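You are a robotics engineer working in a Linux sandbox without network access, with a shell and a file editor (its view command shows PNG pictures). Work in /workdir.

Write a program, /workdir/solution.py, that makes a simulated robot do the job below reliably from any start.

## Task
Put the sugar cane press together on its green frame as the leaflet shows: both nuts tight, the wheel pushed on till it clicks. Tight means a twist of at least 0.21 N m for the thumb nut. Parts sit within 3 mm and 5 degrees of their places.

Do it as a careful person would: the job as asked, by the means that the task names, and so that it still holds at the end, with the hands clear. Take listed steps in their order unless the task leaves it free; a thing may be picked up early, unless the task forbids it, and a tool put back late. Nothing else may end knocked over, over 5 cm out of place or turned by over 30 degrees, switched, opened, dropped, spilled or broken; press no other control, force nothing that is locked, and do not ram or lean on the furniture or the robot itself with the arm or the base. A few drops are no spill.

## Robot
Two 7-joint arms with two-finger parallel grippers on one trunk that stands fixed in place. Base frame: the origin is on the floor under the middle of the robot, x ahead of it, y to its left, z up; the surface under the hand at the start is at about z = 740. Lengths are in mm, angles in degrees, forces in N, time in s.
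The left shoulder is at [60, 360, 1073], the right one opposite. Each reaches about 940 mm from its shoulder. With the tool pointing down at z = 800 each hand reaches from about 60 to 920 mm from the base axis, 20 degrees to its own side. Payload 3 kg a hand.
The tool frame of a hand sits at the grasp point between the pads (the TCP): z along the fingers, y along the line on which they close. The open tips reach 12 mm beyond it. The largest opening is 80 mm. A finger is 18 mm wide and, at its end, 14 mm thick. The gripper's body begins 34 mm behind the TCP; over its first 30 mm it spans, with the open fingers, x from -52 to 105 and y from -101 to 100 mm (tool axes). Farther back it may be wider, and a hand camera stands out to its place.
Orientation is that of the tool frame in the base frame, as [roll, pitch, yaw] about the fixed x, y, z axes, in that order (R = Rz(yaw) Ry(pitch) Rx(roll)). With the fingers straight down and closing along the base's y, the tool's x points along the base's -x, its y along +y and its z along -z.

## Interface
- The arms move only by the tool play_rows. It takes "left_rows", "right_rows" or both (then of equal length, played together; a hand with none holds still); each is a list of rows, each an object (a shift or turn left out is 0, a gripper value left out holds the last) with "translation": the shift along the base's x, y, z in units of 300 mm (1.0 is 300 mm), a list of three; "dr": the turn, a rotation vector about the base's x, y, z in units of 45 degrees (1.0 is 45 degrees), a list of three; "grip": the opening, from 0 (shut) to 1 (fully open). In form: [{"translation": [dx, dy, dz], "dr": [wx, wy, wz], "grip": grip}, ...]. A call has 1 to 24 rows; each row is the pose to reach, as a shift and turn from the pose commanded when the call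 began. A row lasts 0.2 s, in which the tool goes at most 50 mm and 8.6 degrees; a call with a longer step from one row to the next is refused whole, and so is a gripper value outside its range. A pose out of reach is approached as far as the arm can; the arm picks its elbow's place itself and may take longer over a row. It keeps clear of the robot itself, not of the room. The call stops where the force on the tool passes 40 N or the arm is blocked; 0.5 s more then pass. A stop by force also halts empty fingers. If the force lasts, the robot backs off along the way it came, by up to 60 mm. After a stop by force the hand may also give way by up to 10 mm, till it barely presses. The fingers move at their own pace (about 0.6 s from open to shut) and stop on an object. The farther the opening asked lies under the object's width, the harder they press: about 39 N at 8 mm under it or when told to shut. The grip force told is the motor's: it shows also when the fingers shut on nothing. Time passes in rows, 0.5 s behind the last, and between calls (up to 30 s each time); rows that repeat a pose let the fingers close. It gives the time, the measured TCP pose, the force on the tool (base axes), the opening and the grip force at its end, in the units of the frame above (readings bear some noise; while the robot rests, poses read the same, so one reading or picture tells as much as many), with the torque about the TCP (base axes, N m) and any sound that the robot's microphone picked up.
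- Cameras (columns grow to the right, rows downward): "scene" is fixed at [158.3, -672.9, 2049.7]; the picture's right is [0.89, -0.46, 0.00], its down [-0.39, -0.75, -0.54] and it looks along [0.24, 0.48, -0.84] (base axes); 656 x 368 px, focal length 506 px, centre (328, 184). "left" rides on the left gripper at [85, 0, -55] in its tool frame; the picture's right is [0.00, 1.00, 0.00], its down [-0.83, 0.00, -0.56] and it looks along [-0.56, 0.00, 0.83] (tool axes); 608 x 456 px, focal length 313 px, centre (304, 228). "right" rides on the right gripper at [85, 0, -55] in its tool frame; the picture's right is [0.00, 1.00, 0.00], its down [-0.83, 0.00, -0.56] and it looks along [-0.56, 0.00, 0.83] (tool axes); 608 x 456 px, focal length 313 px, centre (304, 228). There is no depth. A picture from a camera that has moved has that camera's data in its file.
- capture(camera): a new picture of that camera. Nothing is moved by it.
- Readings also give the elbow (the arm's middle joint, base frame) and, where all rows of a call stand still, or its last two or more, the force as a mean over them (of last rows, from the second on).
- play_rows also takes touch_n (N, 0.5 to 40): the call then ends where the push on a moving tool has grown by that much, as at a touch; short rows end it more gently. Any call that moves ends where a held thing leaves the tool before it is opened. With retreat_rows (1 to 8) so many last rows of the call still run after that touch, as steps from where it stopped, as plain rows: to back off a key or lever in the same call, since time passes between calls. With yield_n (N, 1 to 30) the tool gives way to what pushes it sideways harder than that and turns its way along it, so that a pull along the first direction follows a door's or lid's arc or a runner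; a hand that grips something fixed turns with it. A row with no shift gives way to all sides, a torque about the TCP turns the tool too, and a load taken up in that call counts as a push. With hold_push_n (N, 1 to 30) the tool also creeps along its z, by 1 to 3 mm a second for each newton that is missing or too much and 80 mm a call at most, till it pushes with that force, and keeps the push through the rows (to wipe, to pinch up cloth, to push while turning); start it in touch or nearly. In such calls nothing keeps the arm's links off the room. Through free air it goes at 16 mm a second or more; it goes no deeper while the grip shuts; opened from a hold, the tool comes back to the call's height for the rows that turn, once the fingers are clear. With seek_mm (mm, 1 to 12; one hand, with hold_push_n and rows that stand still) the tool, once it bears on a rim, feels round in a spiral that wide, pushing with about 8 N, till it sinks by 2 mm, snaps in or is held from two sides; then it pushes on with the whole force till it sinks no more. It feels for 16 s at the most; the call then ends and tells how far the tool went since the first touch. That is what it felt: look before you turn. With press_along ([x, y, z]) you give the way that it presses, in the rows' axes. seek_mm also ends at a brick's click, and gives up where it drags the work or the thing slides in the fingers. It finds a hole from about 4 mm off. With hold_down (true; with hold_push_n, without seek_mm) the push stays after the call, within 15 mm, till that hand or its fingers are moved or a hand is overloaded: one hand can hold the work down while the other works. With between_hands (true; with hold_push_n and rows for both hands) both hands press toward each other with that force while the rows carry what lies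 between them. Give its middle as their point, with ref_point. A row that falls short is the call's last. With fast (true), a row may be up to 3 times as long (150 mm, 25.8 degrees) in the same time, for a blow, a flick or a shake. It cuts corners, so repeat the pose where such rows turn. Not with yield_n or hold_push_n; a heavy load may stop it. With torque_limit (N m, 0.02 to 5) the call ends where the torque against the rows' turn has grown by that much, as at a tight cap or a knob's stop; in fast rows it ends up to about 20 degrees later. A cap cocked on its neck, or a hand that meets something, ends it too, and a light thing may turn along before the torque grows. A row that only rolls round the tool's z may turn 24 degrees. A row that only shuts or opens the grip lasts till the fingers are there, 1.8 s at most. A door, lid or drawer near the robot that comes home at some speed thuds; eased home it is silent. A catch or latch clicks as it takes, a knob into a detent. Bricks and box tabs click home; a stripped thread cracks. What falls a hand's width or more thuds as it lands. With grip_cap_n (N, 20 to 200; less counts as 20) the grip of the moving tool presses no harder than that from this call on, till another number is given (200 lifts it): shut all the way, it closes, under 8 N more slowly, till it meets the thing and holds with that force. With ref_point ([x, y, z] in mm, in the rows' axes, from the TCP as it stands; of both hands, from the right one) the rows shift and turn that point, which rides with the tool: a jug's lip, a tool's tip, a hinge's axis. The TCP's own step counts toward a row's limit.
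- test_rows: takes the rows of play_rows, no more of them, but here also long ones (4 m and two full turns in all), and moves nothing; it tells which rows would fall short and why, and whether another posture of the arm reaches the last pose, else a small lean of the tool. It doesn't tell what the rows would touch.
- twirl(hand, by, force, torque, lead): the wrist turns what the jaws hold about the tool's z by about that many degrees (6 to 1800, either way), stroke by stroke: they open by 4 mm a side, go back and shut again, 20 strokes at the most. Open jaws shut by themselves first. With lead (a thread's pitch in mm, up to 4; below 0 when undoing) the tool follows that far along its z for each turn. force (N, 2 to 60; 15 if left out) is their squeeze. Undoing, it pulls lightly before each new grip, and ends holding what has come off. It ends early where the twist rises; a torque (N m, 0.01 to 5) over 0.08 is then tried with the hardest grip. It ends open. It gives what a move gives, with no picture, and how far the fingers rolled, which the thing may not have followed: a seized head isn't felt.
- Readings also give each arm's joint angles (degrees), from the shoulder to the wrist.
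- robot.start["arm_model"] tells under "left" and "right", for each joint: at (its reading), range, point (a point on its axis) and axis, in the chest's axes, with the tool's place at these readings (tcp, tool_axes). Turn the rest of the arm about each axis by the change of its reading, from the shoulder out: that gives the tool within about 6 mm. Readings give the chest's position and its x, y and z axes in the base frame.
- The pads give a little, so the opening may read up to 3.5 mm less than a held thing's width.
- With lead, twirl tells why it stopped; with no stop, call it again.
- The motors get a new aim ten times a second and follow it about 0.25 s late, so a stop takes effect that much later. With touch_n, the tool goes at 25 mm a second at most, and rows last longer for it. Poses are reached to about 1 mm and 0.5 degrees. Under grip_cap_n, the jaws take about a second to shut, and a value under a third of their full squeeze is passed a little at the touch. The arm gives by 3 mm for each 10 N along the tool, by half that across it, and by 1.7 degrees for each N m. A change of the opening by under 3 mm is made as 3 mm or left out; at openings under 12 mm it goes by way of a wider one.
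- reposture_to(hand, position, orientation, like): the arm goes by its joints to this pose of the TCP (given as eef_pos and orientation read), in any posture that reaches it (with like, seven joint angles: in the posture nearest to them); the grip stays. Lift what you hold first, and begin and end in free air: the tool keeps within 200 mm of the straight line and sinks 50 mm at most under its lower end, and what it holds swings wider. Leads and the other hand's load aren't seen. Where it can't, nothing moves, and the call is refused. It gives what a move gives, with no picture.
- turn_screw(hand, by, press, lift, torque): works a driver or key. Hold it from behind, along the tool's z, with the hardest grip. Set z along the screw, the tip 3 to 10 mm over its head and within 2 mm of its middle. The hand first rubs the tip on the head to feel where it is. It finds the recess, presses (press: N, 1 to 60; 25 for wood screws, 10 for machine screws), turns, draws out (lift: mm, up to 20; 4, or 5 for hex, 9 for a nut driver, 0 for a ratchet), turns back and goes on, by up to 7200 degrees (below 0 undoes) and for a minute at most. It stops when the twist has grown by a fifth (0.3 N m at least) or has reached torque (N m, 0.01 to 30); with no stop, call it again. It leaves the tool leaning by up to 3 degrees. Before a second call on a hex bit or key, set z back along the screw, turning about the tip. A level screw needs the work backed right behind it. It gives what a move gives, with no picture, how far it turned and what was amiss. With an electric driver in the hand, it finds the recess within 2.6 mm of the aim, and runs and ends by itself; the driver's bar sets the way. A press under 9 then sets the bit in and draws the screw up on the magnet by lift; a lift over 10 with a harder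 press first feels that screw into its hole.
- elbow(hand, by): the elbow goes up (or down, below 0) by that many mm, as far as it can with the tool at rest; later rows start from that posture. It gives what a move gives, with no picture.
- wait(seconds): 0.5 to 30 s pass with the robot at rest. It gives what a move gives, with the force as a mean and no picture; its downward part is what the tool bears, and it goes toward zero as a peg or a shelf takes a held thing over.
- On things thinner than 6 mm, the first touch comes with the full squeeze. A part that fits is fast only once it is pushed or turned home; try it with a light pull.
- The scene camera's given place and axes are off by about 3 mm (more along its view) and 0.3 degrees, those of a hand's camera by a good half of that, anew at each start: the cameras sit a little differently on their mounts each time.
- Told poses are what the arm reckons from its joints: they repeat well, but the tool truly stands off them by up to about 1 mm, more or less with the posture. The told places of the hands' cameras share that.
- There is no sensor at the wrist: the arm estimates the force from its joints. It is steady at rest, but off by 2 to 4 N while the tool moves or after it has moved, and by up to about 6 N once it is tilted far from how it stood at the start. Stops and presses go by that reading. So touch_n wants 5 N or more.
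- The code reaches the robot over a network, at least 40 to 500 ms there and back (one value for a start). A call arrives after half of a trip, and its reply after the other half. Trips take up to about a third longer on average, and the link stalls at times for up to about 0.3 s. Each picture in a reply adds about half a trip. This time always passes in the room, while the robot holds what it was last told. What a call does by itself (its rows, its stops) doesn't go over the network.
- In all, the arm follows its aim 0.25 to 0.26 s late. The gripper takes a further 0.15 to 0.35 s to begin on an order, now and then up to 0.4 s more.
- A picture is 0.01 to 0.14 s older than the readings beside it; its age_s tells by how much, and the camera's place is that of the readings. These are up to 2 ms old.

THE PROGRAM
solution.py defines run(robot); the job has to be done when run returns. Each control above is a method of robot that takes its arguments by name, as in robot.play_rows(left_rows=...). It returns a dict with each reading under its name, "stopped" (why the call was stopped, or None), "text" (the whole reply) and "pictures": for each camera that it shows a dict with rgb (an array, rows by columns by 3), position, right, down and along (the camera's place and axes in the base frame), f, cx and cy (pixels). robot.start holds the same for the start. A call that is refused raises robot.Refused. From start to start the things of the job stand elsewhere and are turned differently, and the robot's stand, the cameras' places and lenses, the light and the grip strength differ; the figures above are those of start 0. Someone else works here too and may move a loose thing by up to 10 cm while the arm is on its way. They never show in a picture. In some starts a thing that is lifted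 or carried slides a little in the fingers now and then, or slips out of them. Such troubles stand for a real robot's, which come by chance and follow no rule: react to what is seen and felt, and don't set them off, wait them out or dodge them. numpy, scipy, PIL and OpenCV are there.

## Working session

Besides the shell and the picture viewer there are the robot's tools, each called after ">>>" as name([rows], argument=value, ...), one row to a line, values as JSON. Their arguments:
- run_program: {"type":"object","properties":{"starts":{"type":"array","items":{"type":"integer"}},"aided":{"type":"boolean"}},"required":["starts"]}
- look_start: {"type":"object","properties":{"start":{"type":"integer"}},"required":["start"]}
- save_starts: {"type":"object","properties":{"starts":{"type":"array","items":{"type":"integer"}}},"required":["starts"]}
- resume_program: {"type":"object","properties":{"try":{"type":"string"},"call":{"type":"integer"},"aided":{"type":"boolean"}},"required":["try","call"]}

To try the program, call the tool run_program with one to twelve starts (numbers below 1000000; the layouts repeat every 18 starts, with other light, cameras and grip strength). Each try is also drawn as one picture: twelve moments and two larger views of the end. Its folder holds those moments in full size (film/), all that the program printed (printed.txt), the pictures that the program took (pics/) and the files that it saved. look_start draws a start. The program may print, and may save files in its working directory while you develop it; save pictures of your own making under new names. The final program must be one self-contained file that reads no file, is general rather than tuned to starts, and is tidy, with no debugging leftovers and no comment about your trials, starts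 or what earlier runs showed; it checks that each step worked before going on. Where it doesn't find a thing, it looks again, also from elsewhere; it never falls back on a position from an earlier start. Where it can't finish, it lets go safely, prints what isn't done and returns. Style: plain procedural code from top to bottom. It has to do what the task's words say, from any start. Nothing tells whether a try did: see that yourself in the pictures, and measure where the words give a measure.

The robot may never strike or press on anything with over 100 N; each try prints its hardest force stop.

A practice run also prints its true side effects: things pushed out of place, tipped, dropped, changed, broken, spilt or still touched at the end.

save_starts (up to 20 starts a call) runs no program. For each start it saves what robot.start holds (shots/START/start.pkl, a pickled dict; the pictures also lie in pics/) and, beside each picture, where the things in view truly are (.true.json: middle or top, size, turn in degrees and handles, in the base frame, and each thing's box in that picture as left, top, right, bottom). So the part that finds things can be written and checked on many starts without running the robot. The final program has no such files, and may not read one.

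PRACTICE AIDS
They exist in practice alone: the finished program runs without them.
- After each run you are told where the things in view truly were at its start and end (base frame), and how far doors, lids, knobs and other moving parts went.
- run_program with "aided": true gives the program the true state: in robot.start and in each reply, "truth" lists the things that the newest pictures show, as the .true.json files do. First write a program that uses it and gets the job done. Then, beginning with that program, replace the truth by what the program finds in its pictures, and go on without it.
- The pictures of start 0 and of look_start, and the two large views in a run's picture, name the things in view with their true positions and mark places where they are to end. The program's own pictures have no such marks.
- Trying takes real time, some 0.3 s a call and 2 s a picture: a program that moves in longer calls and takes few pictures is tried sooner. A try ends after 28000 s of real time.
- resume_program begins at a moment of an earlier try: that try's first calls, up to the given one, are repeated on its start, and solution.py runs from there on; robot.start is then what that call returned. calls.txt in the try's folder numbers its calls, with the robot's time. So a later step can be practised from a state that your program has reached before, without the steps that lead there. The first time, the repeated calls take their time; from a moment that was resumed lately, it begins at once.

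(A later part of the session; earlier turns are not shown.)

```bash
cd /workdir; cat src/30_fit.py src/35_search.py src/40_arm.py
```

```text
# ---------------------------------------------------------------- fitting shapes to pictures

def project(view, points):
    local = apply(inverse(view["pose"]), points)
    return local[..., :2] / np.maximum(local[..., 2:], 1.0) * view["f"] + view["centre"]


def sample(image, pixels, border=cv2.BORDER_REPLICATE):
    """The image's values at these pixels, which are given as rows x columns x 2."""
    return cv2.remap(image, pixels.astype(np.float32), None, cv2.INTER_LINEAR, borderMode=border)


def silhouette(view, pieces, pose, margin):
    """The pixels that these convex pieces cover, with a margin."""
    mask = np.zeros(view["tone"].shape[:2], np.uint8)
    for piece in pieces:
        cv2.fillConvexPoly(mask, cv2.convexHull(project(view, apply(pose, piece)).round().astype(np.int32)), 1)
    return cv2.dilate(mask, np.ones((2 * margin + 1,) * 2, np.uint8))


def hidden(model, eye, points):
    """Which points the model hides from the eye (all in the model's axes)."""
    covered = np.zeros(len(points), bool)
    near = np.linalg.norm(np.cross(unit(points - eye), model["middle"] - eye), axis=1) < model["radius"]
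    if near.any():
        planes, firsts = np.vstack(model["solids"]), np.cumsum([0] + [len(s) for s in model["solids"][:-1]])
        at_point = planes[:, :3] @ points[near].T + planes[:, 3:] + 0.3
        change = (planes[:, :3] @ eye + planes[:, 3] + 0.3)[:, None] - at_point + 1e-9
        enter = np.maximum.reduceat(np.where(change < 0, -at_point / change, 0), firsts)
        leave = np.minimum.reduceat(np.where(change > 0, -at_point / change, 1), firsts)
        covered[near] = (enter.clip(0) < leave.clip(None, 1)).any(0)
    return covered


def visible_edges(model, pose, view, others=()):
    """Points and tangents of the model's edges that the view shows; others lists (model, pose) that may hide them."""
    edges, eye = model["edges"], apply(inverse(pose), view["pose"][:3, 3])
    ray = unit(eye - edges[:, :3])
    first, second = (ray * edges[:, 6:9]).sum(1), (ray * edges[:, 9:]).sum(1)
    sharp = (edges[:, 6:9] * edges[:, 9:]).sum(1) < 0.8
    shown = np.where(sharp, np.maximum(first, second) > 0.05, first * second < 0)
    edges = edges[shown & (np.abs((ray * edges[:, 3:6]).sum(1)) < 0.97)]
    pixels = project(view, apply(pose, edges[:, :3])).round().astype(int)
    height, width = view["blind"].shape
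    inside = ((pixels > 3) & (pixels < (width - 4, height - 4))).all(1)
    edges = edges[inside][view["blind"][pixels[inside, 1], pixels[inside, 0]] == 0]
    for other, other_pose in [(model, pose), *others]:
        to_other = inverse(other_pose)
        edges = edges[~hidden(other, apply(to_other, view["pose"][:3, 3]), apply(to_other @ pose, edges[:, :3]))]
    return edges[:, :3], edges[:, 3:6]


def match_edges(view, pose, points, tangents, reach):
    """Looks across each edge point for the picture's nearest clear edge: normals, offsets, strengths."""
    pixels = project(view, apply(pose, points))
    along = unit(project(view, apply(pose, points + 0.5 * tangents)) - pixels)
    normals = np.c_[-along[:, 1], along[:, 0]]
    steps = np.arange(-reach - 1.5, reach + 1.51, 0.5)
    line = pixels[:, None] + steps[None, :, None] * normals[:, None]
    colours = sum(sample(view["tone"], line + side * along[:, None]) for side in (-1.3, 0, 1.3)) / 3
    slope = np.linalg.norm(colours[:, 4:] - colours[:, :-4], axis=2)
    steps, left, middle, right = steps[3:-3], slope[:, :-2], slope[:, 1:-1], slope[:, 2:]
    merit = np.where((middle >= left) & (middle > right), middle / (middle + 25), 0) * np.exp(-(steps / reach) ** 2)
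    row, best = np.arange(len(points)), merit.argmax(1)
    left, middle, right = left[row, best], middle[row, best], right[row, best]
    offsets = steps[best] + (0.25 * (right - left) / np.maximum(2 * middle - left - right, 1e-3)).clip(-0.5, 0.5)
    return normals, offsets, np.where(merit[row, best] > 0, middle ** 2 / (middle ** 2 + 12 ** 2), 0)


def pixel_rates(view, pivot, points, normals):
    """How points (in the pivot's axes) move along their normals in the picture, per mm and degree about the pivot."""
    to_camera = inverse(view["pose"]) @ pivot
    local = apply(to_camera, points)
    rate = np.c_[normals, -(normals * local[:, :2]).sum(1) / local[:, 2]] * view["f"] / local[:, 2:] @ to_camera[:3, :3]
    return np.hstack([rate, np.radians(np.cross(points, rate))])


def fit(model, pose, views, freedom, reaches=(6, 4, 3, 2, 1.5), others=(), pivot=None, moved=np.eye(4)):
    """Lays the model's edges on those of the pictures. freedom tells how far the pose may be off, along and about
    the pivot's axes (if none is given: the base's, at the model's middle); moved is a first guess of that.
    Gives the pose and the share of edge points that found an edge."""
    pivot = shift(*apply(pose, model["middle"])) if pivot is None else pivot
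    local, stiffness, share = inverse(pivot) @ pose, 1 / np.maximum(freedom, 1e-4) ** 2, 0.0
    pose = pivot @ moved @ local
    for reach in reaches:
        rates, offsets, strengths = [], [], []
        for view in views:
            points, tangents = visible_edges(model, pose, view, others)
            if len(points):
                normals, offset, strength = match_edges(view, pose, points, tangents, reach)
                rates.append(pixel_rates(view, pivot @ moved, apply(local, points), normals))
                offsets.append(offset)
                strengths.append(strength)
        if sum(map(len, offsets)) < 12:
            return pose, 0.0
        rates, offsets, strengths = np.vstack(rates), np.hstack(offsets), np.hstack(strengths)
        gone, step = np.r_[moved[:3, 3], turn_vector(moved)], np.zeros(6)
        for width in (1.0, 0.6, 0.4, 0.3, 0.3):
            weights = strengths / (1 + ((offsets - rates @ step) / (width * reach)) ** 2) ** 2 / 2
            step = np.linalg.solve(rates.T * weights @ rates + np.diag(stiffness), rates.T * weights @ offsets - stiffness * gone)
        moved = moved @ shift(*step[:3]) @ turn(*step[3:])
        pose = pivot @ moved @ local
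        share = np.mean(strengths * np.exp(-(offsets - rates @ step) ** 2))
    return pose, share


# ---------------------------------------------------------------- finding things on the table

def ramp(values, low, high):
    return ((values - low) / (high - low)).clip(0, 1)


def add_colours(view):
    """Adds maps of the materials' colours, judged against the table's, and of the edges' directions."""
    logs = np.log(cv2.GaussianBlur(view["rgb"].astype(np.float32), (0, 0), 1.0) + 6)
    tint = np.dstack([logs[..., 0] - logs[..., 1], logs[..., 2] - logs[..., 1]])
    tints, lights, table = tint[::4, ::4].reshape(-1, 2), logs[::4, ::4].mean(2).ravel(), np.array([0.07, -0.2])
    for width in (0.07, 0.05, 0.04, 0.03, 0.03):
        weights = np.exp(-((tints - table) ** 2).sum(1) / width ** 2) + 1e-12
        table = weights @ tints / weights.sum()
    warm, blue = np.moveaxis(tint - table, 2, 0)
    light = logs.mean(2) - weights @ lights / weights.sum()
    red, green, yellow = ramp(warm, 0.3, 0.5) * ramp(blue, -0.4, -0.2), ramp(-warm, 0.15, 0.3), ramp(-blue, 0.25, 0.5)
    plain, glare = (1 - red) * (1 - green), ramp(view["rgb"][..., 1].astype(np.float32), 235, 250)
    view["colours"] = dict(red=red, green=green, brass=np.maximum(yellow * plain, 0.6 * glare),
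                           wood=ramp(warm, 0.06, 0.14) * (1 - red) * ramp(blue, -0.7, -0.45),
                           pale=ramp(blue, 0.02, 0.08) * plain, dark=ramp(-light, 0.3, 0.7) * plain * (1 - yellow))
    across, down = (cv2.Sobel(view["tone"], cv2.CV_32F, dx, 1 - dx) / 4 for dx in (1, 0))
    xx, yy, xy = (across ** 2).sum(2), (down ** 2).sum(2), (across * down).sum(2)
    view["directions"] = np.dstack([xx - yy, 2 * xy]) / (xx + yy + 20 ** 2)[..., None]


def models_of(things):
    return [(KINDS[thing["kind"]]["model"], thing["pose"]) for thing in things]


def unexplained(view, known, table):
    """The view, with a map of the pixels on the table that neither the fingers nor the known things cover."""
    if "colours" not in view:
        add_colours(view)
    top = box(*(np.linspace(low, high, 30) for low, high in zip(table["low"], table["high"])), (table["z"],))
    covered = view["blind"] | 1 - silhouette(view, [top[apply(inverse(view["pose"]), top)[:, 2] > 30]], np.eye(4), 0)
    for model, pose in models_of(known):
        if apply(inverse(view["pose"]) @ pose, model["middle"])[2] > model["radius"] / 2:
            covered |= silhouette(view, model["pieces"], pose, 2)
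    return dict(view, free=(1 - covered).astype(np.float32))


def shown_by(views, point):
    """The views that have this point in an uncovered part of the picture, the nearest first."""
    good = [v for v in views if sample(v["free"], project(v, point)[None, None] + [[(0, 0), (8, 0), (-8, 0), (0, 8), (0, -8)]],
                                       cv2.BORDER_CONSTANT).max() > 0]
    return sorted(good, key=lambda v: np.linalg.norm(v["pose"][:3, 3] - point))


def likely_spots(what, views, table, count):
    """The places on the table that have most of this kind's colour about them."""
    model = what["model"]
    xs, ys = (np.arange(low + 15, high - 15, 4.0) for low, high in zip(table["low"], table["high"]))
    height = table["z"] + min(apply(what["rests"][0], model["middle"])[2], 30)
    plane = np.dstack([*np.meshgrid(xs, ys, indexing="ij"), np.full((len(xs), len(ys)), height)])
    total = sum(sample(np.dstack([v["colours"][what["colour"]] * v["free"], v["free"]]), project(v, plane), cv2.BORDER_CONSTANT)
                for v in views)
    near, around = (cv2.GaussianBlur(total[..., 0] / (total[..., 1] + 0.3), (0, 0), min(model["radius"], 110) / k) for k in (12, 4))
    merit = near - around * (model["radius"] < 40)
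    spots = []
    while len(spots) < count and merit.max() > 0.05:
        i, j = np.unravel_index(merit.argmax(), merit.shape)
        spots.append(plane[i, j])
        merit[np.linalg.norm(plane - plane[i, j], axis=2) < min(0.8 * model["radius"], 65)] = 0
    return spots


def scan(what, views, spot, table, rests):
    """Tries the ways that the thing can lie, at all headings, round about the spot. Gives the best poses."""
    model = dict(what["model"], edges=thinned(what["model"]["edges"], 400))
    step, turn_step = np.clip(model["radius"] / 10, 2.5, 10), np.clip(700 / model["radius"], 3, 15)
    offsets = np.arange(-(count := max(6, int(model["radius"] / 17))), count + 1) * step
    offsets = box(offsets, offsets, (0,))
    maps = []
    for view in views:
        blur = 0.5 * step * view["f"] / np.linalg.norm(view["pose"][:3, 3] - spot)
        directions = cv2.GaussianBlur(view["directions"] * view["free"][..., None], (0, 0), blur) * max(1, blur / 1.3)
        maps.append([np.dstack([directions, view["free"]])]
                    + [np.dstack([view["colours"][colour] * view["free"], view["free"]]) for colour, _ in what["paint"]])
    found = []
    for rest in rests:
        period = 360 / sum(abs(rest[2, :3] @ (same[:3, :3] @ rest[2, :3]) - 1) < 0.01 for same in what["alike"])
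        for yaw in np.arange(-30, 31, turn_step) if what["faces_robot"] else np.arange(0, period, turn_step):
            pose = shift(spot[0], spot[1], table["z"]) @ turn(z=yaw) @ rest
            sums = np.zeros((len(maps[0]), len(offsets), 2))
            for view, (edge_map, *colour_maps) in zip(views, maps):
                points, tangents = (thinned(rows, 90) for rows in visible_edges(model, pose, view))
                if len(points):
                    along = unit(project(view, apply(pose, points + tangents)) - project(view, apply(pose, points)))
                    seen = sample(edge_map, project(view, apply(pose, points) + offsets[:, None]), cv2.BORDER_CONSTANT)
                    agree = seen[..., 0] * (along[:, 1] ** 2 - along[:, 0] ** 2) - seen[..., 1] * 2 * along[:, 0] * along[:, 1]
                    sums[0] += np.c_[agree.mean(1), seen[..., 2].mean(1)]
                for k, (colour_map, (_, places)) in enumerate(zip(colour_maps, what["paint"])):
                    sums[k + 1] += sample(colour_map, project(view, apply(pose, places) + offsets[:, None]), cv2.BORDER_CONSTANT).mean(1)
            means = sums[..., 0] / (sums[..., 1] + 0.3)
            merit = means[0] + 0.5 * means[1:].mean(0)
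            found.append((merit.max(), shift(*offsets[merit.argmax()]) @ pose))
    return [pose for _, pose in sorted(found, key=lambda entry: -entry[0])]


def colour_share(what, pose, views):
    """How well the colours that the views show at this pose agree with the kind's (0 to 1)."""
    shares = []
    for colour, places in what["paint"]:
        total = sum(sample(np.dstack([v["colours"][colour] * v["free"], v["free"]]), project(v, apply(pose, places))[None],
                           cv2.BORDER_CONSTANT)[0].mean(0) for v in views)
        shares.append(total[0] / (total[1] + 0.1))
    return min(shares)


def lying_freedom(what, off):
    """How far a thing that lies on the table may be off its pose, along and about the base's axes."""
    play = max(what["play"], 0.5)
    return np.array([off, off, play, play, play, off])


def search(names, views, known, table, fallen=False):
    """Looks all over the table for things of these kinds, one for each name. Gives those that it finds."""
    views, others, offers = [unexplained(view, known, table) for view in views], models_of(known), []
    for name in sorted(set(names)):
        what = KINDS[name]
        model, rests = dict(what["model"], edges=thinned(what["model"]["edges"], 900)), what["falls" if fallen else "rests"]
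        for spot in likely_spots(what, views, table, len(names) + 3):
            near = shown_by(views, spot)[:3]
            for pose in scan(what, near, spot, table, rests)[:2 + len(rests)] if near else []:
                reaches = (8, 6, 4, 3, 2, 1.5) if model["radius"] > 40 else (3, 3, 2, 1.5)
                pose, share = fit(model, pose, near, lying_freedom(what, 10), reaches, others)
                offers.append(dict(kind=name, pose=pose, merit=share * ramp(colour_share(what, pose, near), 0.1, 0.5)))
    found, wanted = [], list(names)
    for offer in sorted(offers, key=lambda offer: -offer["merit"]):
        if offer["merit"] > 0.3 and offer["kind"] in wanted and not any(overlap(offer, other) for other in found + known):
            wanted.remove(offer["kind"])
            found.append(offer)
    return found + (search(wanted, views, known + found, table, fallen) if found and wanted else [])


def overlap(one, other):
    """Whether two things would be in one another."""
    (model, pose), (other_model, other_pose) = models_of([one, other])
    small, large = sorted([(model, pose), (other_model, other_pose)], key=lambda entry: entry[0]["radius"])
    points = apply(inverse(large[1]) @ small[1], thinned(small[0]["skin"], 300))
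    if one["kind"] in ("pan", "strainer") and other["kind"] in ("pan", "strainer"):
        return np.linalg.norm(pose[:2, 3] - other_pose[:2, 3]) < 60
    return np.mean(depth_in(large[0]["solids"], points) > -1) > 0.15


# ---------------------------------------------------------------- the arms' kinematics

def read_arm(start, hand):
    """The arm's joints in the base frame, at the readings of the start."""
    model, chest = start["arm_model"][hand], shift(*start["chest position"])
    chest[:3, :3] = np.transpose(start["chest axes"])
    tool = shift(*model["tcp"])
    tool[:3, :3] = Rotation.from_matrix(np.transpose(model["tool_axes"])).as_matrix()
    low, high = np.transpose(model["range"])
    return dict(hand=hand, side=1 if hand == "left" else -1, at=np.array(model["at"]), low=low, high=high, points=apply(chest, model["point"]),
                axes=unit(np.array(model["axis"]) @ chest[:3, :3].T), tool=chest @ tool)


def arm_chain(arm, postures):
    """For each posture (a row of seven angles): the joints' points, the joints' axes and the tool's pose."""
    moved = np.tile(np.eye(4), (len(postures), 1, 1))
    points, axes = np.empty((2, len(postures), 7, 3))
    for j, (point, axis) in enumerate(zip(arm["points"], arm["axes"])):
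        points[:, j], axes[:, j] = moved[:, :3, :3] @ point + moved[:, :3, 3], moved[:, :3, :3] @ axis
        angle, spin = np.radians(postures[:, j] - arm["at"][j])[:, None, None], np.zeros((4, 4))
        spin[:3, :3] = np.cross(np.eye(3), axis)
        spin[:3, 3] = np.cross(point, axis)
        moved = moved @ (np.eye(4) + np.sin(angle) * spin + (1 - np.cos(angle)) * spin @ spin)
    return points, axes, moved @ arm["tool"]


def strain(arm, postures):
    """How awkward the postures are (near the joints' ends, elbow swung out), and its slope per degree."""
    half = (arm["high"] - arm["low"]) / 2
    out, swing = (postures - arm["low"]) / half - 1, np.array([0.3, 0, 1, 0, 0.15, 0, 0]) / 90 ** 2
    return (2 * out ** 8 + swing * postures ** 2).sum(1), 16 * out ** 7 / half + 2 * swing * postures


def solve_arm(arm, targets, postures, rounds=30, relax=300.0):
    """From these postures on, finds postures that reach the targets. Gives them, and which of them do reach."""
    for k in range(rounds + 1):
        points, axes, tools = arm_chain(arm, postures)
        twist = Rotation.from_matrix(targets[:, :3, :3] @ tools[:, :3, :3].transpose(0, 2, 1)).as_rotvec()
        miss = np.c_[targets[:, :3, 3] - tools[:, :3, 3], 200 * twist]
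        if k == rounds:
            return postures, np.linalg.norm(miss, axis=1) < 1.5
        rates = np.radians(np.concatenate([np.cross(axes, tools[:, None, :3, 3] - points), 200 * axes], axis=2))
        ease = (-relax * (k < rounds - 4) * strain(arm, postures)[1]).clip(-8, 8)
        rest = miss - np.einsum("nji,nj->ni", rates, ease)
        step = ease + (rates @ np.linalg.solve(rates.transpose(0, 2, 1) @ rates + 0.02 * np.eye(6), rest[..., None]))[..., 0]
        step /= np.maximum(1, np.abs(step).max(1, keepdims=True) / 25)
        postures = (postures + step).clip(arm["low"] + 3, arm["high"] - 3)
```

```bash
cd /workdir; cat src/42_hand.py src/45_grips.py src/50_room.py src/55_plan.py
```

```text
# ---------------------------------------------------------------- the hand, its camera and the room they need

HANDS = ("left", "right")
DOWN = np.diag([-1.0, 1, -1, 1])
MOUNT = shift(85.2, 0, -54.5) @ turn(-26.81, -26.81, 87.08)


def block(xs, ys, zs):
    """A box as its pose and half sizes."""
    return shift(*np.mean([xs, ys, zs], axis=1)), np.abs(np.diff([xs, ys, zs]).ravel()) / 2


def finger_blocks(opening):
    layers = [((-9.2, 9.2), 0, 14.4, (-4, 12.3)), ((-10, 10), 1, 21, (-12, -4)), ((-10.5, 10.5), 1, 28, (-34, -12))]
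    return [block(xs, (s * (opening / 2 + inner), s * (opening / 2 + outer)), zs) for xs, inner, outer, zs in layers for s in BOTH]


def hand_blocks(opening):
    """The hand as boxes in the tool's axes: fingers, body, plug, wrist, its bulge and cable, the camera's stalk, the camera."""
    return finger_blocks(opening) + [
        block((-22, 22), (-103, 103), (-105, -34)), block((-52.5, -20), (-17, 17), (-79, -42)),
        block((-44, 44), (-44, 44), (-190, -100)), block((-32, 32), (-95, 95), (-148, -105)),
        (shift(55, 0, -81) @ turn(y=-20), np.array([34, 6, 6])), (shift(93, 0, -66) @ turn(y=-34), np.array([15, 17, 15]))]


def part_block(model, pose):
    low, high = model["corners"].min(0), model["corners"].max(0)
    return pose @ shift(*(low + high) / 2), (high - low) / 2


def block_corners(blocks):
    return [apply(pose, box(BOTH, BOTH, BOTH) * half) for pose, half in blocks]


def block_gaps(blocks, poses, points, most):
    """For each pose of the blocks, the gap between them and the nearest of the points (up to a most)."""
    backs, halves = np.array([inverse(pose) for pose, _ in blocks]), np.array([half for _, half in blocks])
    corners, gaps = np.vstack(block_corners(blocks)), []
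    low, high = corners.min(0) - most, corners.max(0) + most
    for pose in poses:
        x, y, z = near = inverse(pose)[:3, :3] @ points.T + inverse(pose)[:3, 3:]
        near = near[:, (z < high[2]) & (z > low[2]) & (x > low[0]) & (x < high[0]) & (y > low[1]) & (y < high[1])]
        beyond = np.abs(backs[:, :3, :3] @ near + backs[:, :3, 3:]) - halves[..., None]
        gaps.append(beyond.max(1).min(initial=most))
    return np.array(gaps)


def arm_balls(arm, postures):
    """Balls that enclose the arm down to the wrist, for each posture: their centres and radii."""
    points, axes, tools = arm_chain(arm, postures)
    shoulder, bend, elbow, wrist = (points[:, j] for j in (1, 2, 3, 5))
    back, side = arm["side"] * axes[:, 4], -arm["side"] * axes[:, 5]
    balls = [((shoulder + bend) / 2, 72), (bend, 80), (elbow + 45 * axes[:, 3], 70), (elbow - 45 * axes[:, 3], 70)]
    balls += [(wrist + along * back + across * side, radius)
              for along, across, radius in ((280, 0, 68), (205, 15, 62), (140, 55, 55), (75, 78, 52), (0, 75, 56), (0, 30, 56), (0, -8, 57))]
    balls += [(tools[:, :3, 3] - behind * tools[:, :3, 2], 54) for behind in (195, 245)]
    return np.stack([centre for centre, _ in balls], axis=1), np.array([radius for _, radius in balls])


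def pads_shape():
    """The edges of the finger pads that the hand's own camera sees when the fingers are wide open."""
    lines = [((7.94, 41, 10.59), (7.94, 49, 10.82)), ((7.94, 50.11, 9.75), (7.94, 50.2, -3.25)), ((5.94, 49.15, -4.45), (-8.06, 49.15, -4.45)),
             ((-10.06, 42, -4.18), (-10.06, 48.5, -4.39)), ((-10.06, 40.8, -3.25), (-10.06, 40.8, 1.75))]
    rows = [np.r_[point, unit(ends[1] - ends[0]), 1, 0, 0, 0, 0, -1]
            for s in BOTH for ends in np.array(lines) * (1, s, 1) for point in np.linspace(*ends, 12)]
    return dict(edges=np.array(rows), middle=np.zeros(3), radius=0.0)


def make_view(picture, opening, mount_error):
    """A hand camera's picture, made ready for fitting. The tool's pose comes with it."""
    told = shift(*picture["position"])
    told[:3, :3] = Rotation.from_matrix(np.c_[picture["right"], picture["down"], picture["along"]]).as_matrix()
    tool = told @ inverse(MOUNT)
    view = dict(tool=tool, pose=tool @ mount_error @ MOUNT, f=picture["f"], centre=np.array([picture["cx"], picture["cy"]]) - 0.5,
                rgb=picture["rgb"], tone=cv2.GaussianBlur((255 * (picture["rgb"] / 255) ** 0.7).astype(np.float32), (0, 0), 0.6))
    view["blind"] = silhouette(view, block_corners(finger_blocks(opening)), tool, 2)
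    return view


def find_mount_error(pictures):
    """How far the camera sits off its place on the hand, told from where it sees the open fingers."""
    views = [make_view(picture, 80, np.eye(4)) for picture in pictures]
    views = [dict(view, pose=MOUNT, blind=0 * view["blind"]) for view in views]
    tries = [fit(pads_shape(), shift(*off), views, np.array([5, 5, 5, 0, 0, 0]), (6, 4, 2, 1.5))
             for off in box((-2.5, 0, 2.5), (-2, 0, 2), (-2, 0, 2))]
    pads, share = max(tries, key=lambda entry: entry[1])
    return inverse(pads) if share > 0.5 else np.eye(4)


# ---------------------------------------------------------------- how the parts are held, and where they go

X, Y, Z = np.eye(3)


def grips(points, closing, toward, width, lean=0, cost=0.0, short=0.0, seats=True):
    """Tool poses in a part's axes. The fingers close along one axis and point along another, or lean up to so far about
    the first; the TCP stays short of the point by so much. seats: whether the part can be fitted with such a grip."""
    found = []
    for point, side, angle in itertools.product(points, BOTH, range(-lean, lean + 1, 15)):
        pose = shift(*point)
        pose[:3, :3] = np.c_[np.cross(side * closing, toward), side * closing, toward]
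        found.append(dict(pose=pose @ turn(y=angle) @ shift(z=-short), width=width, cost=cost + (angle / 30) ** 2, seats=seats))
    return found


def handling(name, ways, stops, lets, slacks=(14, 9, 5)):
    """ways: the grips; each gets the openings that clear the part, with the gap left. stops: where the part waits
    over its seat while the camera lines it up. lets: where it may be let go of, from its seat, each with a cost."""
    path, skin = [shift(z=-back) for back in (0, 6, 15, 30)], KINDS[name]["model"]["skin"]
    for way in ways:
        gaps = [(opening, block_gaps(hand_blocks(opening), way["pose"] @ path, skin, 8).min())
                for opening in way["width"] + np.array(slacks)]
        way["openings"] = [(opening, gap) for opening, gap in gaps if gap > 1]
    KINDS[name].update(grips=[dict(way, number=k) for k, way in enumerate(ways) if way["openings"]], stops=stops, lets=lets)


def describe_handling():
    def heights(*values):
        return [value * Z for value in values]

    def drops(*values):
        return [(shift(z=value), value / 10) for value in values]

    handling("pan", grips([(-73.3, 0, 21)], X, -Z, 3, 30) + grips([(45, 47.3, 21), (-45, 47.3, 21)], Y, -Z, 3, 30, 1.5),
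             heights(175, 16), drops(0))
    handling("strainer", grips([(0, 0, 30)], X, -Z, 7.8, 30), heights(172, 35),
             [(shift(x=tilt / 4 - 58) @ turn(y=-tilt) @ shift(x=58), tilt / 10) for tilt in (9, 12, 15, 18)], (34, 14))
    for name, stops in (("plain roller", heights(125, 14)), ("drive roller", heights(75, 14))):
        handling(name, grips([(0, 12, 3)], X, -Z, 48.6, 30) + grips([(0, 0, 3), (0, 22, 3)], X, -Z, 48.6, 30, 0.5), stops, drops(0))
    handling("bronze bearing", grips(box((5, -5), (0,), (38, 41)), Y, -Z, 21, 45, short=4)
             + grips([(0, 0, 36)], X, -Z, 36, 45, 1, 4, False), heights(115, 84), drops(0, 4, 8))
    handling("nylon bearing", grips([(0, 0, 23)], Y, -Z, 21, 45, short=4) + grips([(7, 0, 23), (-7, 0, 23)], Y, -Z, 21, 45, 1, 4)
             + grips([(0, 0, 20)], X, -Z, 36, 45, 1, 4, False),
             heights(66, 35), drops(0, 4, 8, 12))
    funnel = [way for a in range(0, 180, 45) for way in grips([(-15, 0, 0)], turn(x=a)[:3, 1], X, 38, 30, 3, 4)]
    handling("guard", grips([(0, 0, 44)], X, -Z, 5, 30) + grips([(0, 25, 44), (0, -25, 44)], X, -Z, 5, 30, 0.7) + funnel
             + grips([(1, 0, 31.3)], Z, -X, 37.4, 45, 0.5, 4) + grips([(1, 38.8, 0)], Y, -X, 52.4, 45, 0.5, 4),
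             [138 * Z - 2 * X, 64 * Z - X], drops(0, 5, 10))
    handling("top plate", grips([(0, 0, 20)], X, -Z, 14, 30, short=4), heights(50, 29), drops(0))
    handling("nut", grips([(0, 0, 15.5)], Y, -Z, 29.2) + grips([(0, 0, 11)], Y, -Z, 29.2, 45, 1, 6.5, False), heights(37, 13), drops(8))
    handling("wheel", [way for a in range(0, 180, 30) for way in grips([(0, 0, 22)], turn(z=a)[:3, 1], -Z, 30.2, 15, short=4)
                       if way["pose"][0, 0] < 0.1], heights(70, 27), [(turn(z=a - 90), abs(a) / 200) for a in range(-150, 181, 30)])


describe_handling()

# The leaflet's steps, in its order: the part and its seat in the frame's axes.
STEPS = [("pan", shift(-36, 0, 10)), ("strainer", shift(-36, 0, 14.5)), ("plain roller", shift(z=84)),
         ("bronze bearing", shift(0, 63, 85)), ("bronze bearing", shift(0, -63, 85)), ("drive roller", shift(z=134)),
         ("nylon bearing", shift(0, 63, 133)), ("nylon bearing", shift(0, -63, 133)), ("guard", shift(-43.1, 0, 110)),
         ("top plate", shift(z=164)), ("nut", shift(-26, 63, 172)), ("nut", shift(26, -63, 172)),
         ("wheel", shift(0, -85, 134) @ turn(x=90))]
PARTS = [name for name, _ in STEPS]


# ---------------------------------------------------------------- keeping clear of things

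def hand_skin(opening):
    return np.vstack([hull_skin(corners, 7) for corners in block_corners(hand_blocks(opening))])


def room_of(cell, things, arms=()):
    """What has to be kept clear of: points on these things, on these arms and on both arms' pedestals."""
    ball = hull_skin(box(BOTH, BOTH, BOTH), 0.4)
    points = [apply(pose, model["skin"]) for model, pose in models_of(things)]
    points += [lathe([(95, -h) for h in range(130, 340, 30)], at=arm["points"][1]) for arm in cell["arms"].values()]
    for arm in arms:
        centres, radii = arm_balls(arm, arm["posture"][None])
        points += [centre + radius * unit(ball) for centre, radius in zip(centres[0], radii)]
        points.append(apply(arm["now"], hand_skin(arm["opening"])))
    points = np.vstack(points)
    return dict(points=points, tree=cKDTree(points), table=cell["table"])


def wall_gaps(room, points):
    """How far points are from the table's top, the wall behind it and the railing at its right end."""
    table = room["table"]
    return np.min([points[..., 2] - table["z"], table["high"][0] - points[..., 0], points[..., 1] - table["low"][1]], axis=0)


def hand_gaps(room, blocks, tools, most):
    corners = np.vstack(block_corners(blocks))
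    to_walls = [wall_gaps(room, apply(tool, corners)).min() for tool in tools]
    return np.minimum(to_walls, block_gaps(blocks, tools, room["points"], most))


def arm_gaps(room, arm, postures):
    centres, radii = arm_balls(arm, postures)
    return (np.minimum(room["tree"].query(centres, distance_upper_bound=150)[0], wall_gaps(room, centres)) - radii).min(1)


def other_arm(cell, arm):
    return cell["arms"][HANDS[arm["hand"] == HANDS[0]]]


def at_home(arm):
    return dict(arm, posture=arm["home"], now=arm_chain(arm, arm["home"][None])[2][0], opening=80)


def postures_for(room, arm, tools):
    """For each tool pose, the easiest posture that keeps the arm clear, and its cost (infinite where there is none)."""
    seeds = [(0, 0, 0, 110, bend, 70, roll) for bend in (0, 70, -70) for roll in (-130, -45, 40)]
    seeds = np.array(seeds if (tools[:, 2, 2] > -0.8).any() else seeds[:3], float)
    postures, reached = solve_arm(arm, np.repeat(tools, len(seeds), 0), np.tile(seeds, (len(tools), 1)))
    costs = posture_costs(room, arm, postures, reached).reshape(len(tools), -1)
    return postures.reshape(len(tools), -1, 7)[np.arange(len(tools)), costs.argmin(1)], costs.min(1)


def posture_costs(room, arm, postures, reached):
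    gaps = arm_gaps(room, arm, postures)
    return np.where(reached & (gaps > 3), strain(arm, postures)[0] + 15 / gaps.clip(3, 60), np.inf)


def route(cell, arm, goal):
    """Postures by which the arm gets to this one without coming near anything; none if there is no such way."""
    room = room_of(cell, [thing for thing in cell["things"] if thing is not arm["load"]], [other_arm(cell, arm)])
    blocks = hand_blocks(arm["opening"])
    if arm["load"]:
        blocks.append(part_block(KINDS[arm["load"]["kind"]]["model"], arm["hold"]))

    def leg_cost(begin, end):
        postures = np.linspace(begin, end, 3 + int(np.abs(end - begin).max() / 4))
        gaps = np.minimum(hand_gaps(room, blocks, arm_chain(arm, postures)[2], 35), arm_gaps(room, arm, postures))
        wanted = np.minimum(np.minimum(gaps[0] + 6 * np.arange(len(gaps)), gaps[-1] + 6 * np.arange(len(gaps))[::-1]), 35)
        if gaps.min() < min(8, gaps[0] - 1, gaps[-1] - 1):
            return np.inf
        return 1 + len(gaps) / 10 + (wanted - gaps).clip(0).max() / 3

    def raised(posture):
        tools = np.array([shift(z=rise) @ arm_chain(arm, posture[None])[2][0] for rise in (80, 180, 300)])
        postures, reached = solve_arm(arm, tools, np.tile(posture, (len(tools), 1)), relax=100)
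        return list(postures[reached])

    begin = arm["posture"]
    best = leg_cost(begin, goal), [goal]
    if best[0] > 2.5 + np.abs(goal - begin).max() / 40:
        firsts = [(0, [])] + [(leg_cost(begin, posture), [posture]) for posture in raised(begin)]
        lasts = [(0, [goal])] + [(leg_cost(posture, goal), [posture, goal]) for posture in raised(goal)]
        for middle in ([], [arm["home"]]):
            for (before, first), (after, last) in itertools.product(firsts, lasts):
                if before + after + 1 < best[0]:
                    marks = ([begin] + first)[-1:] + middle + last[:1]
                    cost = before + after + sum(leg_cost(*leg) for leg in zip(marks, marks[1:]))
                    best = min(best, (cost, first + middle + last), key=lambda entry: entry[0])
            if best[0] < np.inf:
                break
    return best[1] if best[0] < np.inf else []


# ---------------------------------------------------------------- choosing hands, grips and postures

BACK_OFFS = (110, 50)
LIFT = 60 * Z
AWKWARD = 7.5


def stations(cell, thing, places, lift, ways):
    """The ways in which a hand can hold the thing at one of these places (pose, cost), by one of these grips.
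    Open, it comes or leaves along its fingers; shut, it comes or leaves by the lift, a shift in the base frame."""
    what, others = KINDS[thing["kind"]], [other for other in cell["things"] if other is not thing]
    room, offers, around = room_of(cell, others), [], []
    for place, _ in places:
        near = room["tree"].query_ball_point(place[:3, 3], what["model"]["radius"] + 220)
        around.append(dict(room, points=room["points"][near]))
    for grip in {grip["number"]: grip for grip in ways}.values():
        shut, opened = hand_blocks(grip["width"]), [hand_blocks(opening) for opening, _ in grip["openings"]]
        for ((place, cost), near), same in itertools.product(zip(places, around), what["alike"]):
            tool = place @ same @ grip["pose"]
            if tool[2, 2] > 0.1 or hand_gaps(near, opened[-1], [tool], 1)[0] < 0.5:
                continue
            gap = hand_gaps(near, shut, [shift(*lift * part) @ tool for part in (0.1, 0.25, 0.5, 1)], 10).min()
            path, best = [tool @ shift(z=-back) for back in (0, 20, 50)], (np.inf, 0)
            for blocks, (opening, own_gap) in zip(opened, grip["openings"]):
                if gap > 0.5 and 3 / own_gap + 4 / gap < best[0]:
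                    least = min(gap, hand_gaps(near, blocks, path, 10).min())
                    best = min(best, (3 / own_gap + 4 / least if least > 0.5 else np.inf, opening))
            if best[0] < np.inf:
                roomy = hand_gaps(near, opened[0], [tool @ shift(z=-back) for back in (70, 90, 110)], 5).min() > 3
                offers += [dict(thing=thing, grip=grip, place=place, same=same, tool=tool, opening=best[1], back=back,
                                cost=cost + grip["cost"] / 2 + best[0] + 50 / back) for back in BACK_OFFS[not roomy:]]
    offers = sorted(offers, key=lambda offer: offer["cost"])[:500]
    return [station for arm in cell["arms"].values()
            for station in reachable(room_of(cell, others, [at_home(other_arm(cell, arm))]), arm, offers, lift)]


def reachable(room, arm, offers, lift):
    """Those of the offers that this arm can reach, with its postures when backed off and when lifted."""
    if not offers:
        return []
    tools = np.array([offer["tool"] for offer in offers])
    postures, costs = postures_for(room, arm, tools)
    costs += (-arm["side"] * tools[:, 1, 3]).clip(0) / 250
    backs = np.array([shift(z=-offer["back"]) for offer in offers])
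    ends = [solve_arm(arm, moved, postures, 12, 100) for moved in (tools @ backs, shift(*lift) @ tools)]
    costs += sum(posture_costs(room, arm, *end) for end in ends) / 4
    return [dict(offer, arm=arm, cost=offer["cost"] + cost, backed=backed, lifted=lifted)
            for offer, cost, backed, lifted in zip(offers, costs, ends[0][0], ends[1][0]) if cost < np.inf]


def pick_stations(cell, thing):
    """The ways to pick the thing up. A hemmed-in bearing may be taken askew: it turns with the closing jaws."""
    ways = KINDS[thing["kind"]]["grips"]
    found = stations(cell, thing, [(thing["pose"], 0)], LIFT, ways)
    if "bearing" in thing["kind"] and min([station["cost"] for station in found], default=np.inf) > AWKWARD:
        found += stations(cell, thing, [(thing["pose"] @ turn(z=skew), 2 + abs(skew) / 10) for skew in (10, -10, 20, -20)], LIFT, ways)
    return found


def seat_stations(cell, thing, seat, ways=None):
    what, seat = KINDS[thing["kind"]], cell["frame"]["pose"] @ seat
    return stations(cell, thing, [(seat @ let, cost) for let, cost in what["lets"]], seat[:3, :3] @ what["stops"][0],
                    [grip for grip in ways or what["grips"] if grip["seats"]])


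def cheapest(found):
    """The cheapest station for each hand and grip, the best first."""
    best = {}
    for station in sorted(found, key=lambda station: station["cost"]):
        best.setdefault((station["arm"]["hand"], station["grip"]["number"]), station)
    return best


def best_plan(plans):
    return min(filter(None, plans), key=lambda plan: plan["cost"], default=None)


def direct_plan(picks, puts):
    """The best pick and put by the same hand and grip, if there is one."""
    puts = cheapest(puts)
    return best_plan(dict(pick=pick, put=puts[key], cost=pick["cost"] + puts[key]["cost"])
                     for key, pick in cheapest(picks).items() if key in puts)


def handover_plan(cell, picks, puts):
    """The best pick by one hand and put by the other, with the way in which they meet, if there is one."""
    pairs = [(pick, put) for pick in cheapest(picks).values() for put in cheapest(puts).values() if pick["arm"] is not put["arm"]]
    plans = []
    for pick, put in sorted(pairs, key=lambda pair: pair[0]["cost"] + pair[1]["cost"])[:150]:
        giver = np.vstack([hand_skin(opening) for opening in (pick["grip"]["width"], pick["opening"])])
        for same in KINDS[pick["thing"]["kind"]]["alike"]:
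            between = inverse(pick["grip"]["pose"]) @ pick["same"].T @ same @ put["grip"]["pose"]
            path = [between @ shift(z=-back) for back in (0, 25, 60)] + [shift(z=back) @ between for back in (25, 60)]
            gap = block_gaps(hand_blocks(put["grip"]["openings"][0][0]), path, giver, 15).min()
            meeting = gap > 3 and meeting_for(cell, pick["thing"], pick["arm"], put["arm"], between)
            if meeting:
                plans.append(dict(pick=pick, put=put, meeting=meeting, cost=pick["cost"] + put["cost"] + meeting["cost"] + 12 / gap + 4))
        if len(plans) >= 5:
            break
    return best_plan(plans)


def meeting_for(cell, thing, giver, taker, between):
    """Where two hands can meet, if the taker's tool stands like this to the giver's."""
    left, right = (Z, between[:3, 2])[::giver["side"]]
    across = unit(right - left + 1e-3 * X)
    up = unit(np.cross(np.cross(across, -left - right + 1e-3 * (X + Y)), across))
    level = np.eye(4)
    level[:3, :3] = np.cross(across, up), across, up
    spots = box((480, 580), (-120, 0, 120), (cell["table"]["z"] + 340,))
    gives = np.array([shift(*spot) @ turn(*angles) @ level for spot in spots for angles in box((0, 30, -30), (0, -35), (0,))])
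    room = room_of(cell, [other for other in cell["things"] if other is not thing])
    (give, give_costs), (take, take_costs) = postures_for(room, giver, gives), postures_for(room, taker, gives @ between)
    (ones, radii), (others, _) = arm_balls(giver, give), arm_balls(taker, take)
    gaps = (np.linalg.norm(ones[:, :, None] - others[:, None], axis=3) - radii - radii[:, None]).min((1, 2))
    backed, reached = solve_arm(taker, gives @ between @ shift(z=-BACK_OFFS[0]), take, 12, 100)
    costs = np.where(reached & (gaps > 25), give_costs + take_costs + 60 / gaps.clip(25), np.inf)
    k = costs.argmin()
    return dict(cost=costs[k], give=give[k], backed=backed[k], between=between) if costs[k] < np.inf else None


def free_places(cell, thing):
    """Places on the table, away from the press, where the thing could be put down: (pose, cost)."""
    what, frame = KINDS[thing["kind"]], cell["frame"]["pose"]
    if "roller" in thing["kind"]:
        return []
    flat = cKDTree(room_of(cell, [other for other in cell["things"] if other is not thing])["points"][:, :2])
    local = box(np.arange(-220, 260, 15), np.arange(-480, 530, 15), (0,))
    spots, span = apply(frame, local), np.linalg.norm(apply(what["rests"][0], what["model"]["corners"])[:, :2], axis=1).max()
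    free = np.minimum(flat.query(spots[:, :2])[0], spots[:, 0] - cell["table"]["low"][0] - 15) - span
    costs = 40 / free.clip(8, 70) + np.linalg.norm(spots - thing["pose"][:3, 3], axis=1) / 400
    costs[(free < 8) | ((np.abs(local[:, 1] - 10) < 190) & (local[:, 0] > -140))] = np.inf
    places = []
    while len(places) < 24 and costs.min() < np.inf:
        spot = spots[costs.argmin()]
        places += [(shift(*spot) @ turn(z=yaw) @ what["rests"][0], costs.min()) for yaw in range(0, 360 // min(len(what["alike"]), 2), 45)]
        costs[np.linalg.norm(spots - spot, axis=1) < 130] = np.inf
    return places


def park_plan(cell, thing):
    """The best way to put the thing down elsewhere, so that it can be taken from there when its turn comes."""
    picks, places = list(cheapest(pick_stations(cell, thing)).values())[:8], free_places(cell, thing)
    if not picks or not places:
        return None
    later, seat = at_its_turn(cell, thing)
    puts = cheapest(seat_stations(later, thing, seat))
    ways, later_ways = [pick["grip"] for pick in picks], [put["grip"] for put in list(puts.values())[:4]]
    onward = [s for s in stations(later, thing, places, LIFT, later_ways) if (s["arm"]["hand"], s["grip"]["number"]) in puts]
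    onward = onward or [dict(s, cost=s["cost"] + 6) for s in stations(later, thing, places, LIFT, ways)]
    places = [(place, cost + min(s["cost"] for s in onward if s["place"] is place))
              for place, cost in places if any(s["place"] is place for s in onward)]
    plan = direct_plan(picks, stations(cell, thing, places, LIFT, ways))
    return plan and dict(plan, aside=True)


def at_its_turn(cell, thing):
    """The cell as it will be when this part's turn comes, and the part's seat."""
    earlier = STEPS[:PARTS.index(thing["kind"])]
    things = [other for other in cell["things"] if other is thing or other["kind"] not in dict(earlier)]
    things += [dict(kind=name, pose=cell["frame"]["pose"] @ seat) for name, seat in earlier]
    return dict(cell, things=things), dict(STEPS)[thing["kind"]]


def seat_plan(cell, things, seat):
    """The best way to get one of these like things into the seat."""
    picks, puts = [pick for thing in things for pick in pick_stations(cell, thing)], seat_stations(cell, things[0], seat)
    return direct_plan(picks, puts) or handover_plan(cell, picks, puts)


def lies_badly(cell, thing):
    """Whether a part lies in the way of the work, or will be hard to get at when its turn comes."""
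    x, y, _ = apply(inverse(cell["frame"]["pose"]) @ thing["pose"], KINDS[thing["kind"]]["model"]["skin"]).T
    if ((np.abs(x + 33) < 80) & (np.abs(y) < 70)).any():
        return True
    later, seat = at_its_turn(cell, thing)
    plan = seat_plan(later, [thing], seat)
    return not plan or plan["pick"]["cost"] > AWKWARD or ("meeting" in plan and thing["kind"] != "guard")


def held_plan(cell, arm, seat=None):
    """The best way to seat the part as the hand now holds it or, without a seat, to put it down."""
    thing, ways = arm["load"], [dict(arm["grip"], pose=inverse(arm["hold"]))]
    if seat is None:
        puts = stations(cell, thing, [(thing["came_from"], 0)] + free_places(cell, thing), LIFT, ways)
    else:
        puts = seat_stations(cell, thing, seat, ways)
    return best_plan(put for put in puts if put["arm"] is arm)
```

```bash
cd /workdir; cat src/60_moves.py src/65_look.py
```

```text
# ---------------------------------------------------------------- moving the robot

class Setback(Exception):
    """A step went wrong: the robot has to look again and make a new plan."""


def told_pose(reply, hand):
    pose = shift(*reply[hand + "_eef_pos"])
    pose[:3, :3] = Rotation.from_euler("xyz", reply[hand + "_orientation"], degrees=True).as_matrix()
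    return pose


def command(cell, arm, control, **arguments):
    """Calls one of the robot's controls and notes the arm's readings. Losing the load is a setback."""
    try:
        reply = getattr(cell["robot"], control)(**arguments)
    except cell["robot"].Refused as refusal:
        raise Setback(f"the robot refused a move: {refusal}")
    LOGCALL(cell, arm, control, arguments, reply)  #dbg
    hand = arm["hand"]
    cell["clicks"] += any(sound in reply["text"] for sound in ("snap", "click"))
    arm.update(posture=np.array(reply[hand + "_joint angles"]), opening=reply[hand + "_gripper_width"], now=told_pose(reply, hand))
    if arm["load"] and (arm["opening"] < max(1, arm["width"] - 5) or "left the" in (reply["stopped"] or "")):
        lose_load(cell, arm)
    return reply


def lose_load(cell, arm):
    thing, arm["load"] = arm["load"], None
    forget(cell, thing)
    raise Setback(f"the {thing['kind']} is out of the fingers")


def forget(cell, thing):
    cell["things"] = [other for other in cell["things"] if other is not thing]


def slide(cell, arm, goal, step=20.0, **options):
    """Moves the tool straight to the goal, by about so many mm a row, easing in and out. Gives why it stopped short, if it did."""
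    way, spin = goal[:3, 3] - arm["now"][:3, 3], turn_vector(goal @ inverse(arm["now"]))
    count = min(24, int(max(np.linalg.norm(way) / step, np.linalg.norm(spin) / 4)) + 1)
    rows = [dict(translation=list(way * part / 300), dr=list(spin * part / 45))
            for part in np.sin(np.linspace(0, np.pi / 2, count + 1)[1:]) ** 2]
    stopped = command(cell, arm, "play_rows", **{arm["hand"] + "_rows": rows}, **options)["stopped"]
    if not stopped:
        arm["now"] = goal
    return stopped


def creep(cell, arm, goal, step=5.0, touch=7.0):
    """Slides to the goal through what should be free air. At a touch it goes back, which is a setback."""
    begin = arm["now"]
    if slide(cell, arm, goal, step, touch_n=touch) and apart(arm["now"], goal)[0] > 1.5:
        slide(cell, arm, begin)
        raise Setback("the hand touched something on its way")


def set_jaws(cell, arm, opening):
    command(cell, arm, "play_rows", **{arm["hand"] + "_rows": [dict(grip=float(np.clip(opening / 80, 0, 1)))]})


def swing(cell, arm, posture, halvings=2):
    """Takes the arm to the posture by its joints."""
    tool = arm_chain(arm, posture[None])[2][0]
    angles = Rotation.from_matrix(tool[:3, :3]).as_euler("xyz", degrees=True)
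    load = arm["load"]
    try:
        reply = command(cell, arm, "reposture_to", hand=arm["hand"], position=list(tool[:3, 3]), orientation=list(angles), like=list(posture))
    except Setback:
        if not halvings or arm["load"] is not load:
            raise
        for part in ((arm["posture"] + posture) / 2, posture):
            swing(cell, arm, part, halvings - 1)
        return
    if reply["stopped"]:
        raise Setback(f"the arm was stopped: {reply['stopped']}")


def travel(cell, arm, goal):
    """Takes the arm to the posture by a way that is clear."""
    if np.abs(goal - arm["posture"]).max() > 2:
        postures = route(cell, arm, goal)
        if not postures:
            raise Setback("there is no clear way for the arm")
        for posture in postures:
            swing(cell, arm, posture)


def make_way_for(cell, arm):
    idle = other_arm(cell, arm)
    travel(cell, idle, idle["home"])


# ---------------------------------------------------------------- looking at the table

# Things that are told from one another by one search, in the order in which they are looked for.
LOOK_ALIKES = [["leaflet"], ["wheel", "guard"], ["top plate"], ["pan", "strainer"], ["plain roller", "drive roller"],
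               ["rest", "stand"], ["bronze bearing", "nut"], ["nylon bearing"]]


def look(cell, arm):
    view = make_view(cell["robot"].capture(camera=arm["hand"])["pictures"][arm["hand"]], arm["opening"], arm["mount_error"])
    arm["now"] = view["tool"]
    LOGLOOK(cell, arm, view)  #dbg
    return view


def look_down(cell, arm, x, y, distance, lean=0.0):
    """A view of this spot of the table, from so far above it, leaning toward the robot; none if the arm can't get there."""
    spot = np.array([x, y, cell["table"]["z"]])
    cameras = [turn(z=yaw) @ turn(y=34.2 - lean - more) @ DOWN @ MOUNT for more in (0, 15, 30) for yaw in (0, 40, -40)]
    tools = np.array([shift(*spot - camera[:3, 3]) @ camera @ shift(z=-distance) @ inverse(MOUNT) for camera in cameras])
    room = room_of(cell, cell["things"], [at_home(other_arm(cell, arm))])
    postures, costs = postures_for(room, arm, tools)
    costs += np.where(hand_gaps(room, hand_blocks(80), tools, 30) < 25, np.inf, np.arange(len(tools)) / 2)
    if costs.min() == np.inf:
        return []
    make_way_for(cell, arm)
    travel(cell, arm, postures[costs.argmin()])
    return [look(cell, arm)]


def fit_best(model, pose, guesses, views, freedom, reaches, others=(), pivot=None):
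    """The best fit from these guesses of how far the pose is off; the first of them is favoured a little."""
    fits = [fit(model, pose, views, freedom, reaches, others, pivot, guess) for guess in guesses]
    return fits[np.argmax([share + 0.03 * (k == 0) for k, (_, share) in enumerate(fits)])]


def neighbours(cell, thing):
    return models_of(other for other in cell["things"] if other is not thing)


def find_again(cell, thing, views):
    """Sets a lying thing's pose by these views. Tells whether it is still there."""
    what = KINDS[thing["kind"]]
    guesses = [shift(*off) for off in (0 * X, 4 * X, -4 * X, 4 * Y, -4 * Y)]
    freedom = np.maximum(lying_freedom(what, 5), (0, 0, 1.5, 0, 0, 0))
    pose, share = fit_best(what["model"], thing["pose"], guesses, views, freedom, (8, 5, 3, 2, 1.5), neighbours(cell, thing))
    LOGFIT(cell, "again", thing, pose, share, views[-1])  #dbg
    if share > 0.3:
        thing["pose"] = pose
    return share > 0.3


def missing(cell, names):
    """The names, each as often as a thing of that kind is not known."""
    return [name for name in sorted(set(names))
            for _ in range(max(PARTS.count(name), 1) - sum(thing["kind"] == name for thing in cell["things"]))]


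def take_stock(cell, views, fallen=False):
    """Forgets the loose things that the views show to be gone, and looks in the views for all that isn't known."""
    for thing in loose_things(cell, ["rest", "stand", *PARTS]):
        model, others = KINDS[thing["kind"]]["model"], neighbours(cell, thing)
        clear = [view for view in views if in_plain_sight(model, thing["pose"], view, others)]
        if clear and not find_again(cell, thing, clear):
            forget(cell, thing)
    for group in LOOK_ALIKES:
        if missing(cell, group):
            found = search(missing(cell, group), views, cell["things"], cell["table"], fallen)
            cell["things"] += [dict(thing, seated=False) for thing in found]
            for thing in found: LOGFIT(cell, "found", thing, thing["pose"], thing["merit"], None)  #dbg


def in_plain_sight(model, pose, view, others):
    everywhere = dict(view, f=view["f"] / 20, blind=0 * view["blind"])
    ahead = apply(inverse(view["pose"]) @ pose, model["middle"])[2] > model["radius"]
    return ahead and len(visible_edges(model, pose, view, others)[0]) > 0.6 * len(visible_edges(model, pose, everywhere)[0])


def loose_things(cell, names):
    held = [id(arm["load"]) for arm in cell["arms"].values()]
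    return [thing for thing in cell["things"] if thing["kind"] in names and not thing["seated"] and id(thing) not in held]


def views_of_table(cell, x, y, distance):
    """Views of the table's far and near part on either side, centred so far from the frame."""
    frame, views = cell["frame"]["pose"], []
    for arm in sorted(cell["arms"].values(), key=lambda arm: -np.abs(arm["posture"] - arm["home"]).max()):
        for ahead, lean in ((x + 230, 20), (x, 0)):
            views += look_down(cell, arm, frame[0, 3] + ahead, frame[1, 3] + arm["side"] * y, distance, lean)
    return views


def set_frame(cell, pose):
    cell["frame"]["pose"] = pose
    cell["table"] = dict(z=pose[2, 3], low=pose[:2, 3] + (-265, -603), high=pose[:2, 3] + (445, 605))


def survey(cell):
    """Finds the frame, and then the things on the table about it."""
    for x, y in ((560, 0), (480, -120), (620, 100)):
        views = look_down(cell, cell["arms"]["right"], x, y, 540, 10)
        found = search(["frame"], views, [], dict(cell["table"], low=(200, -350), high=(900, 350)))
        if found:
            break
    else:
        raise Setback("the green frame is not to be seen")
    cell["frame"] = dict(found[0], seated=True)
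    cell["things"] = [cell["frame"]]
    set_frame(cell, found[0]["pose"])
    views += views_of_table(cell, -40, 245, 430)
    set_frame(cell, fit(KINDS["frame"]["model"], found[0]["pose"], views, np.array([8, 8, 8, 0.1, 0.1, 3]))[0])
    take_stock(cell, views)


def look_for(cell, attempt):
    """Looks over the table for parts that are not where they were, from other places at each attempt."""
    x, y, distance = ((-40, 245, 430), (-110, 120, 340), (-80, 380, 360), (20, 60, 380))[attempt % 4]
    take_stock(cell, views_of_table(cell, x, y, distance), fallen=True)
```

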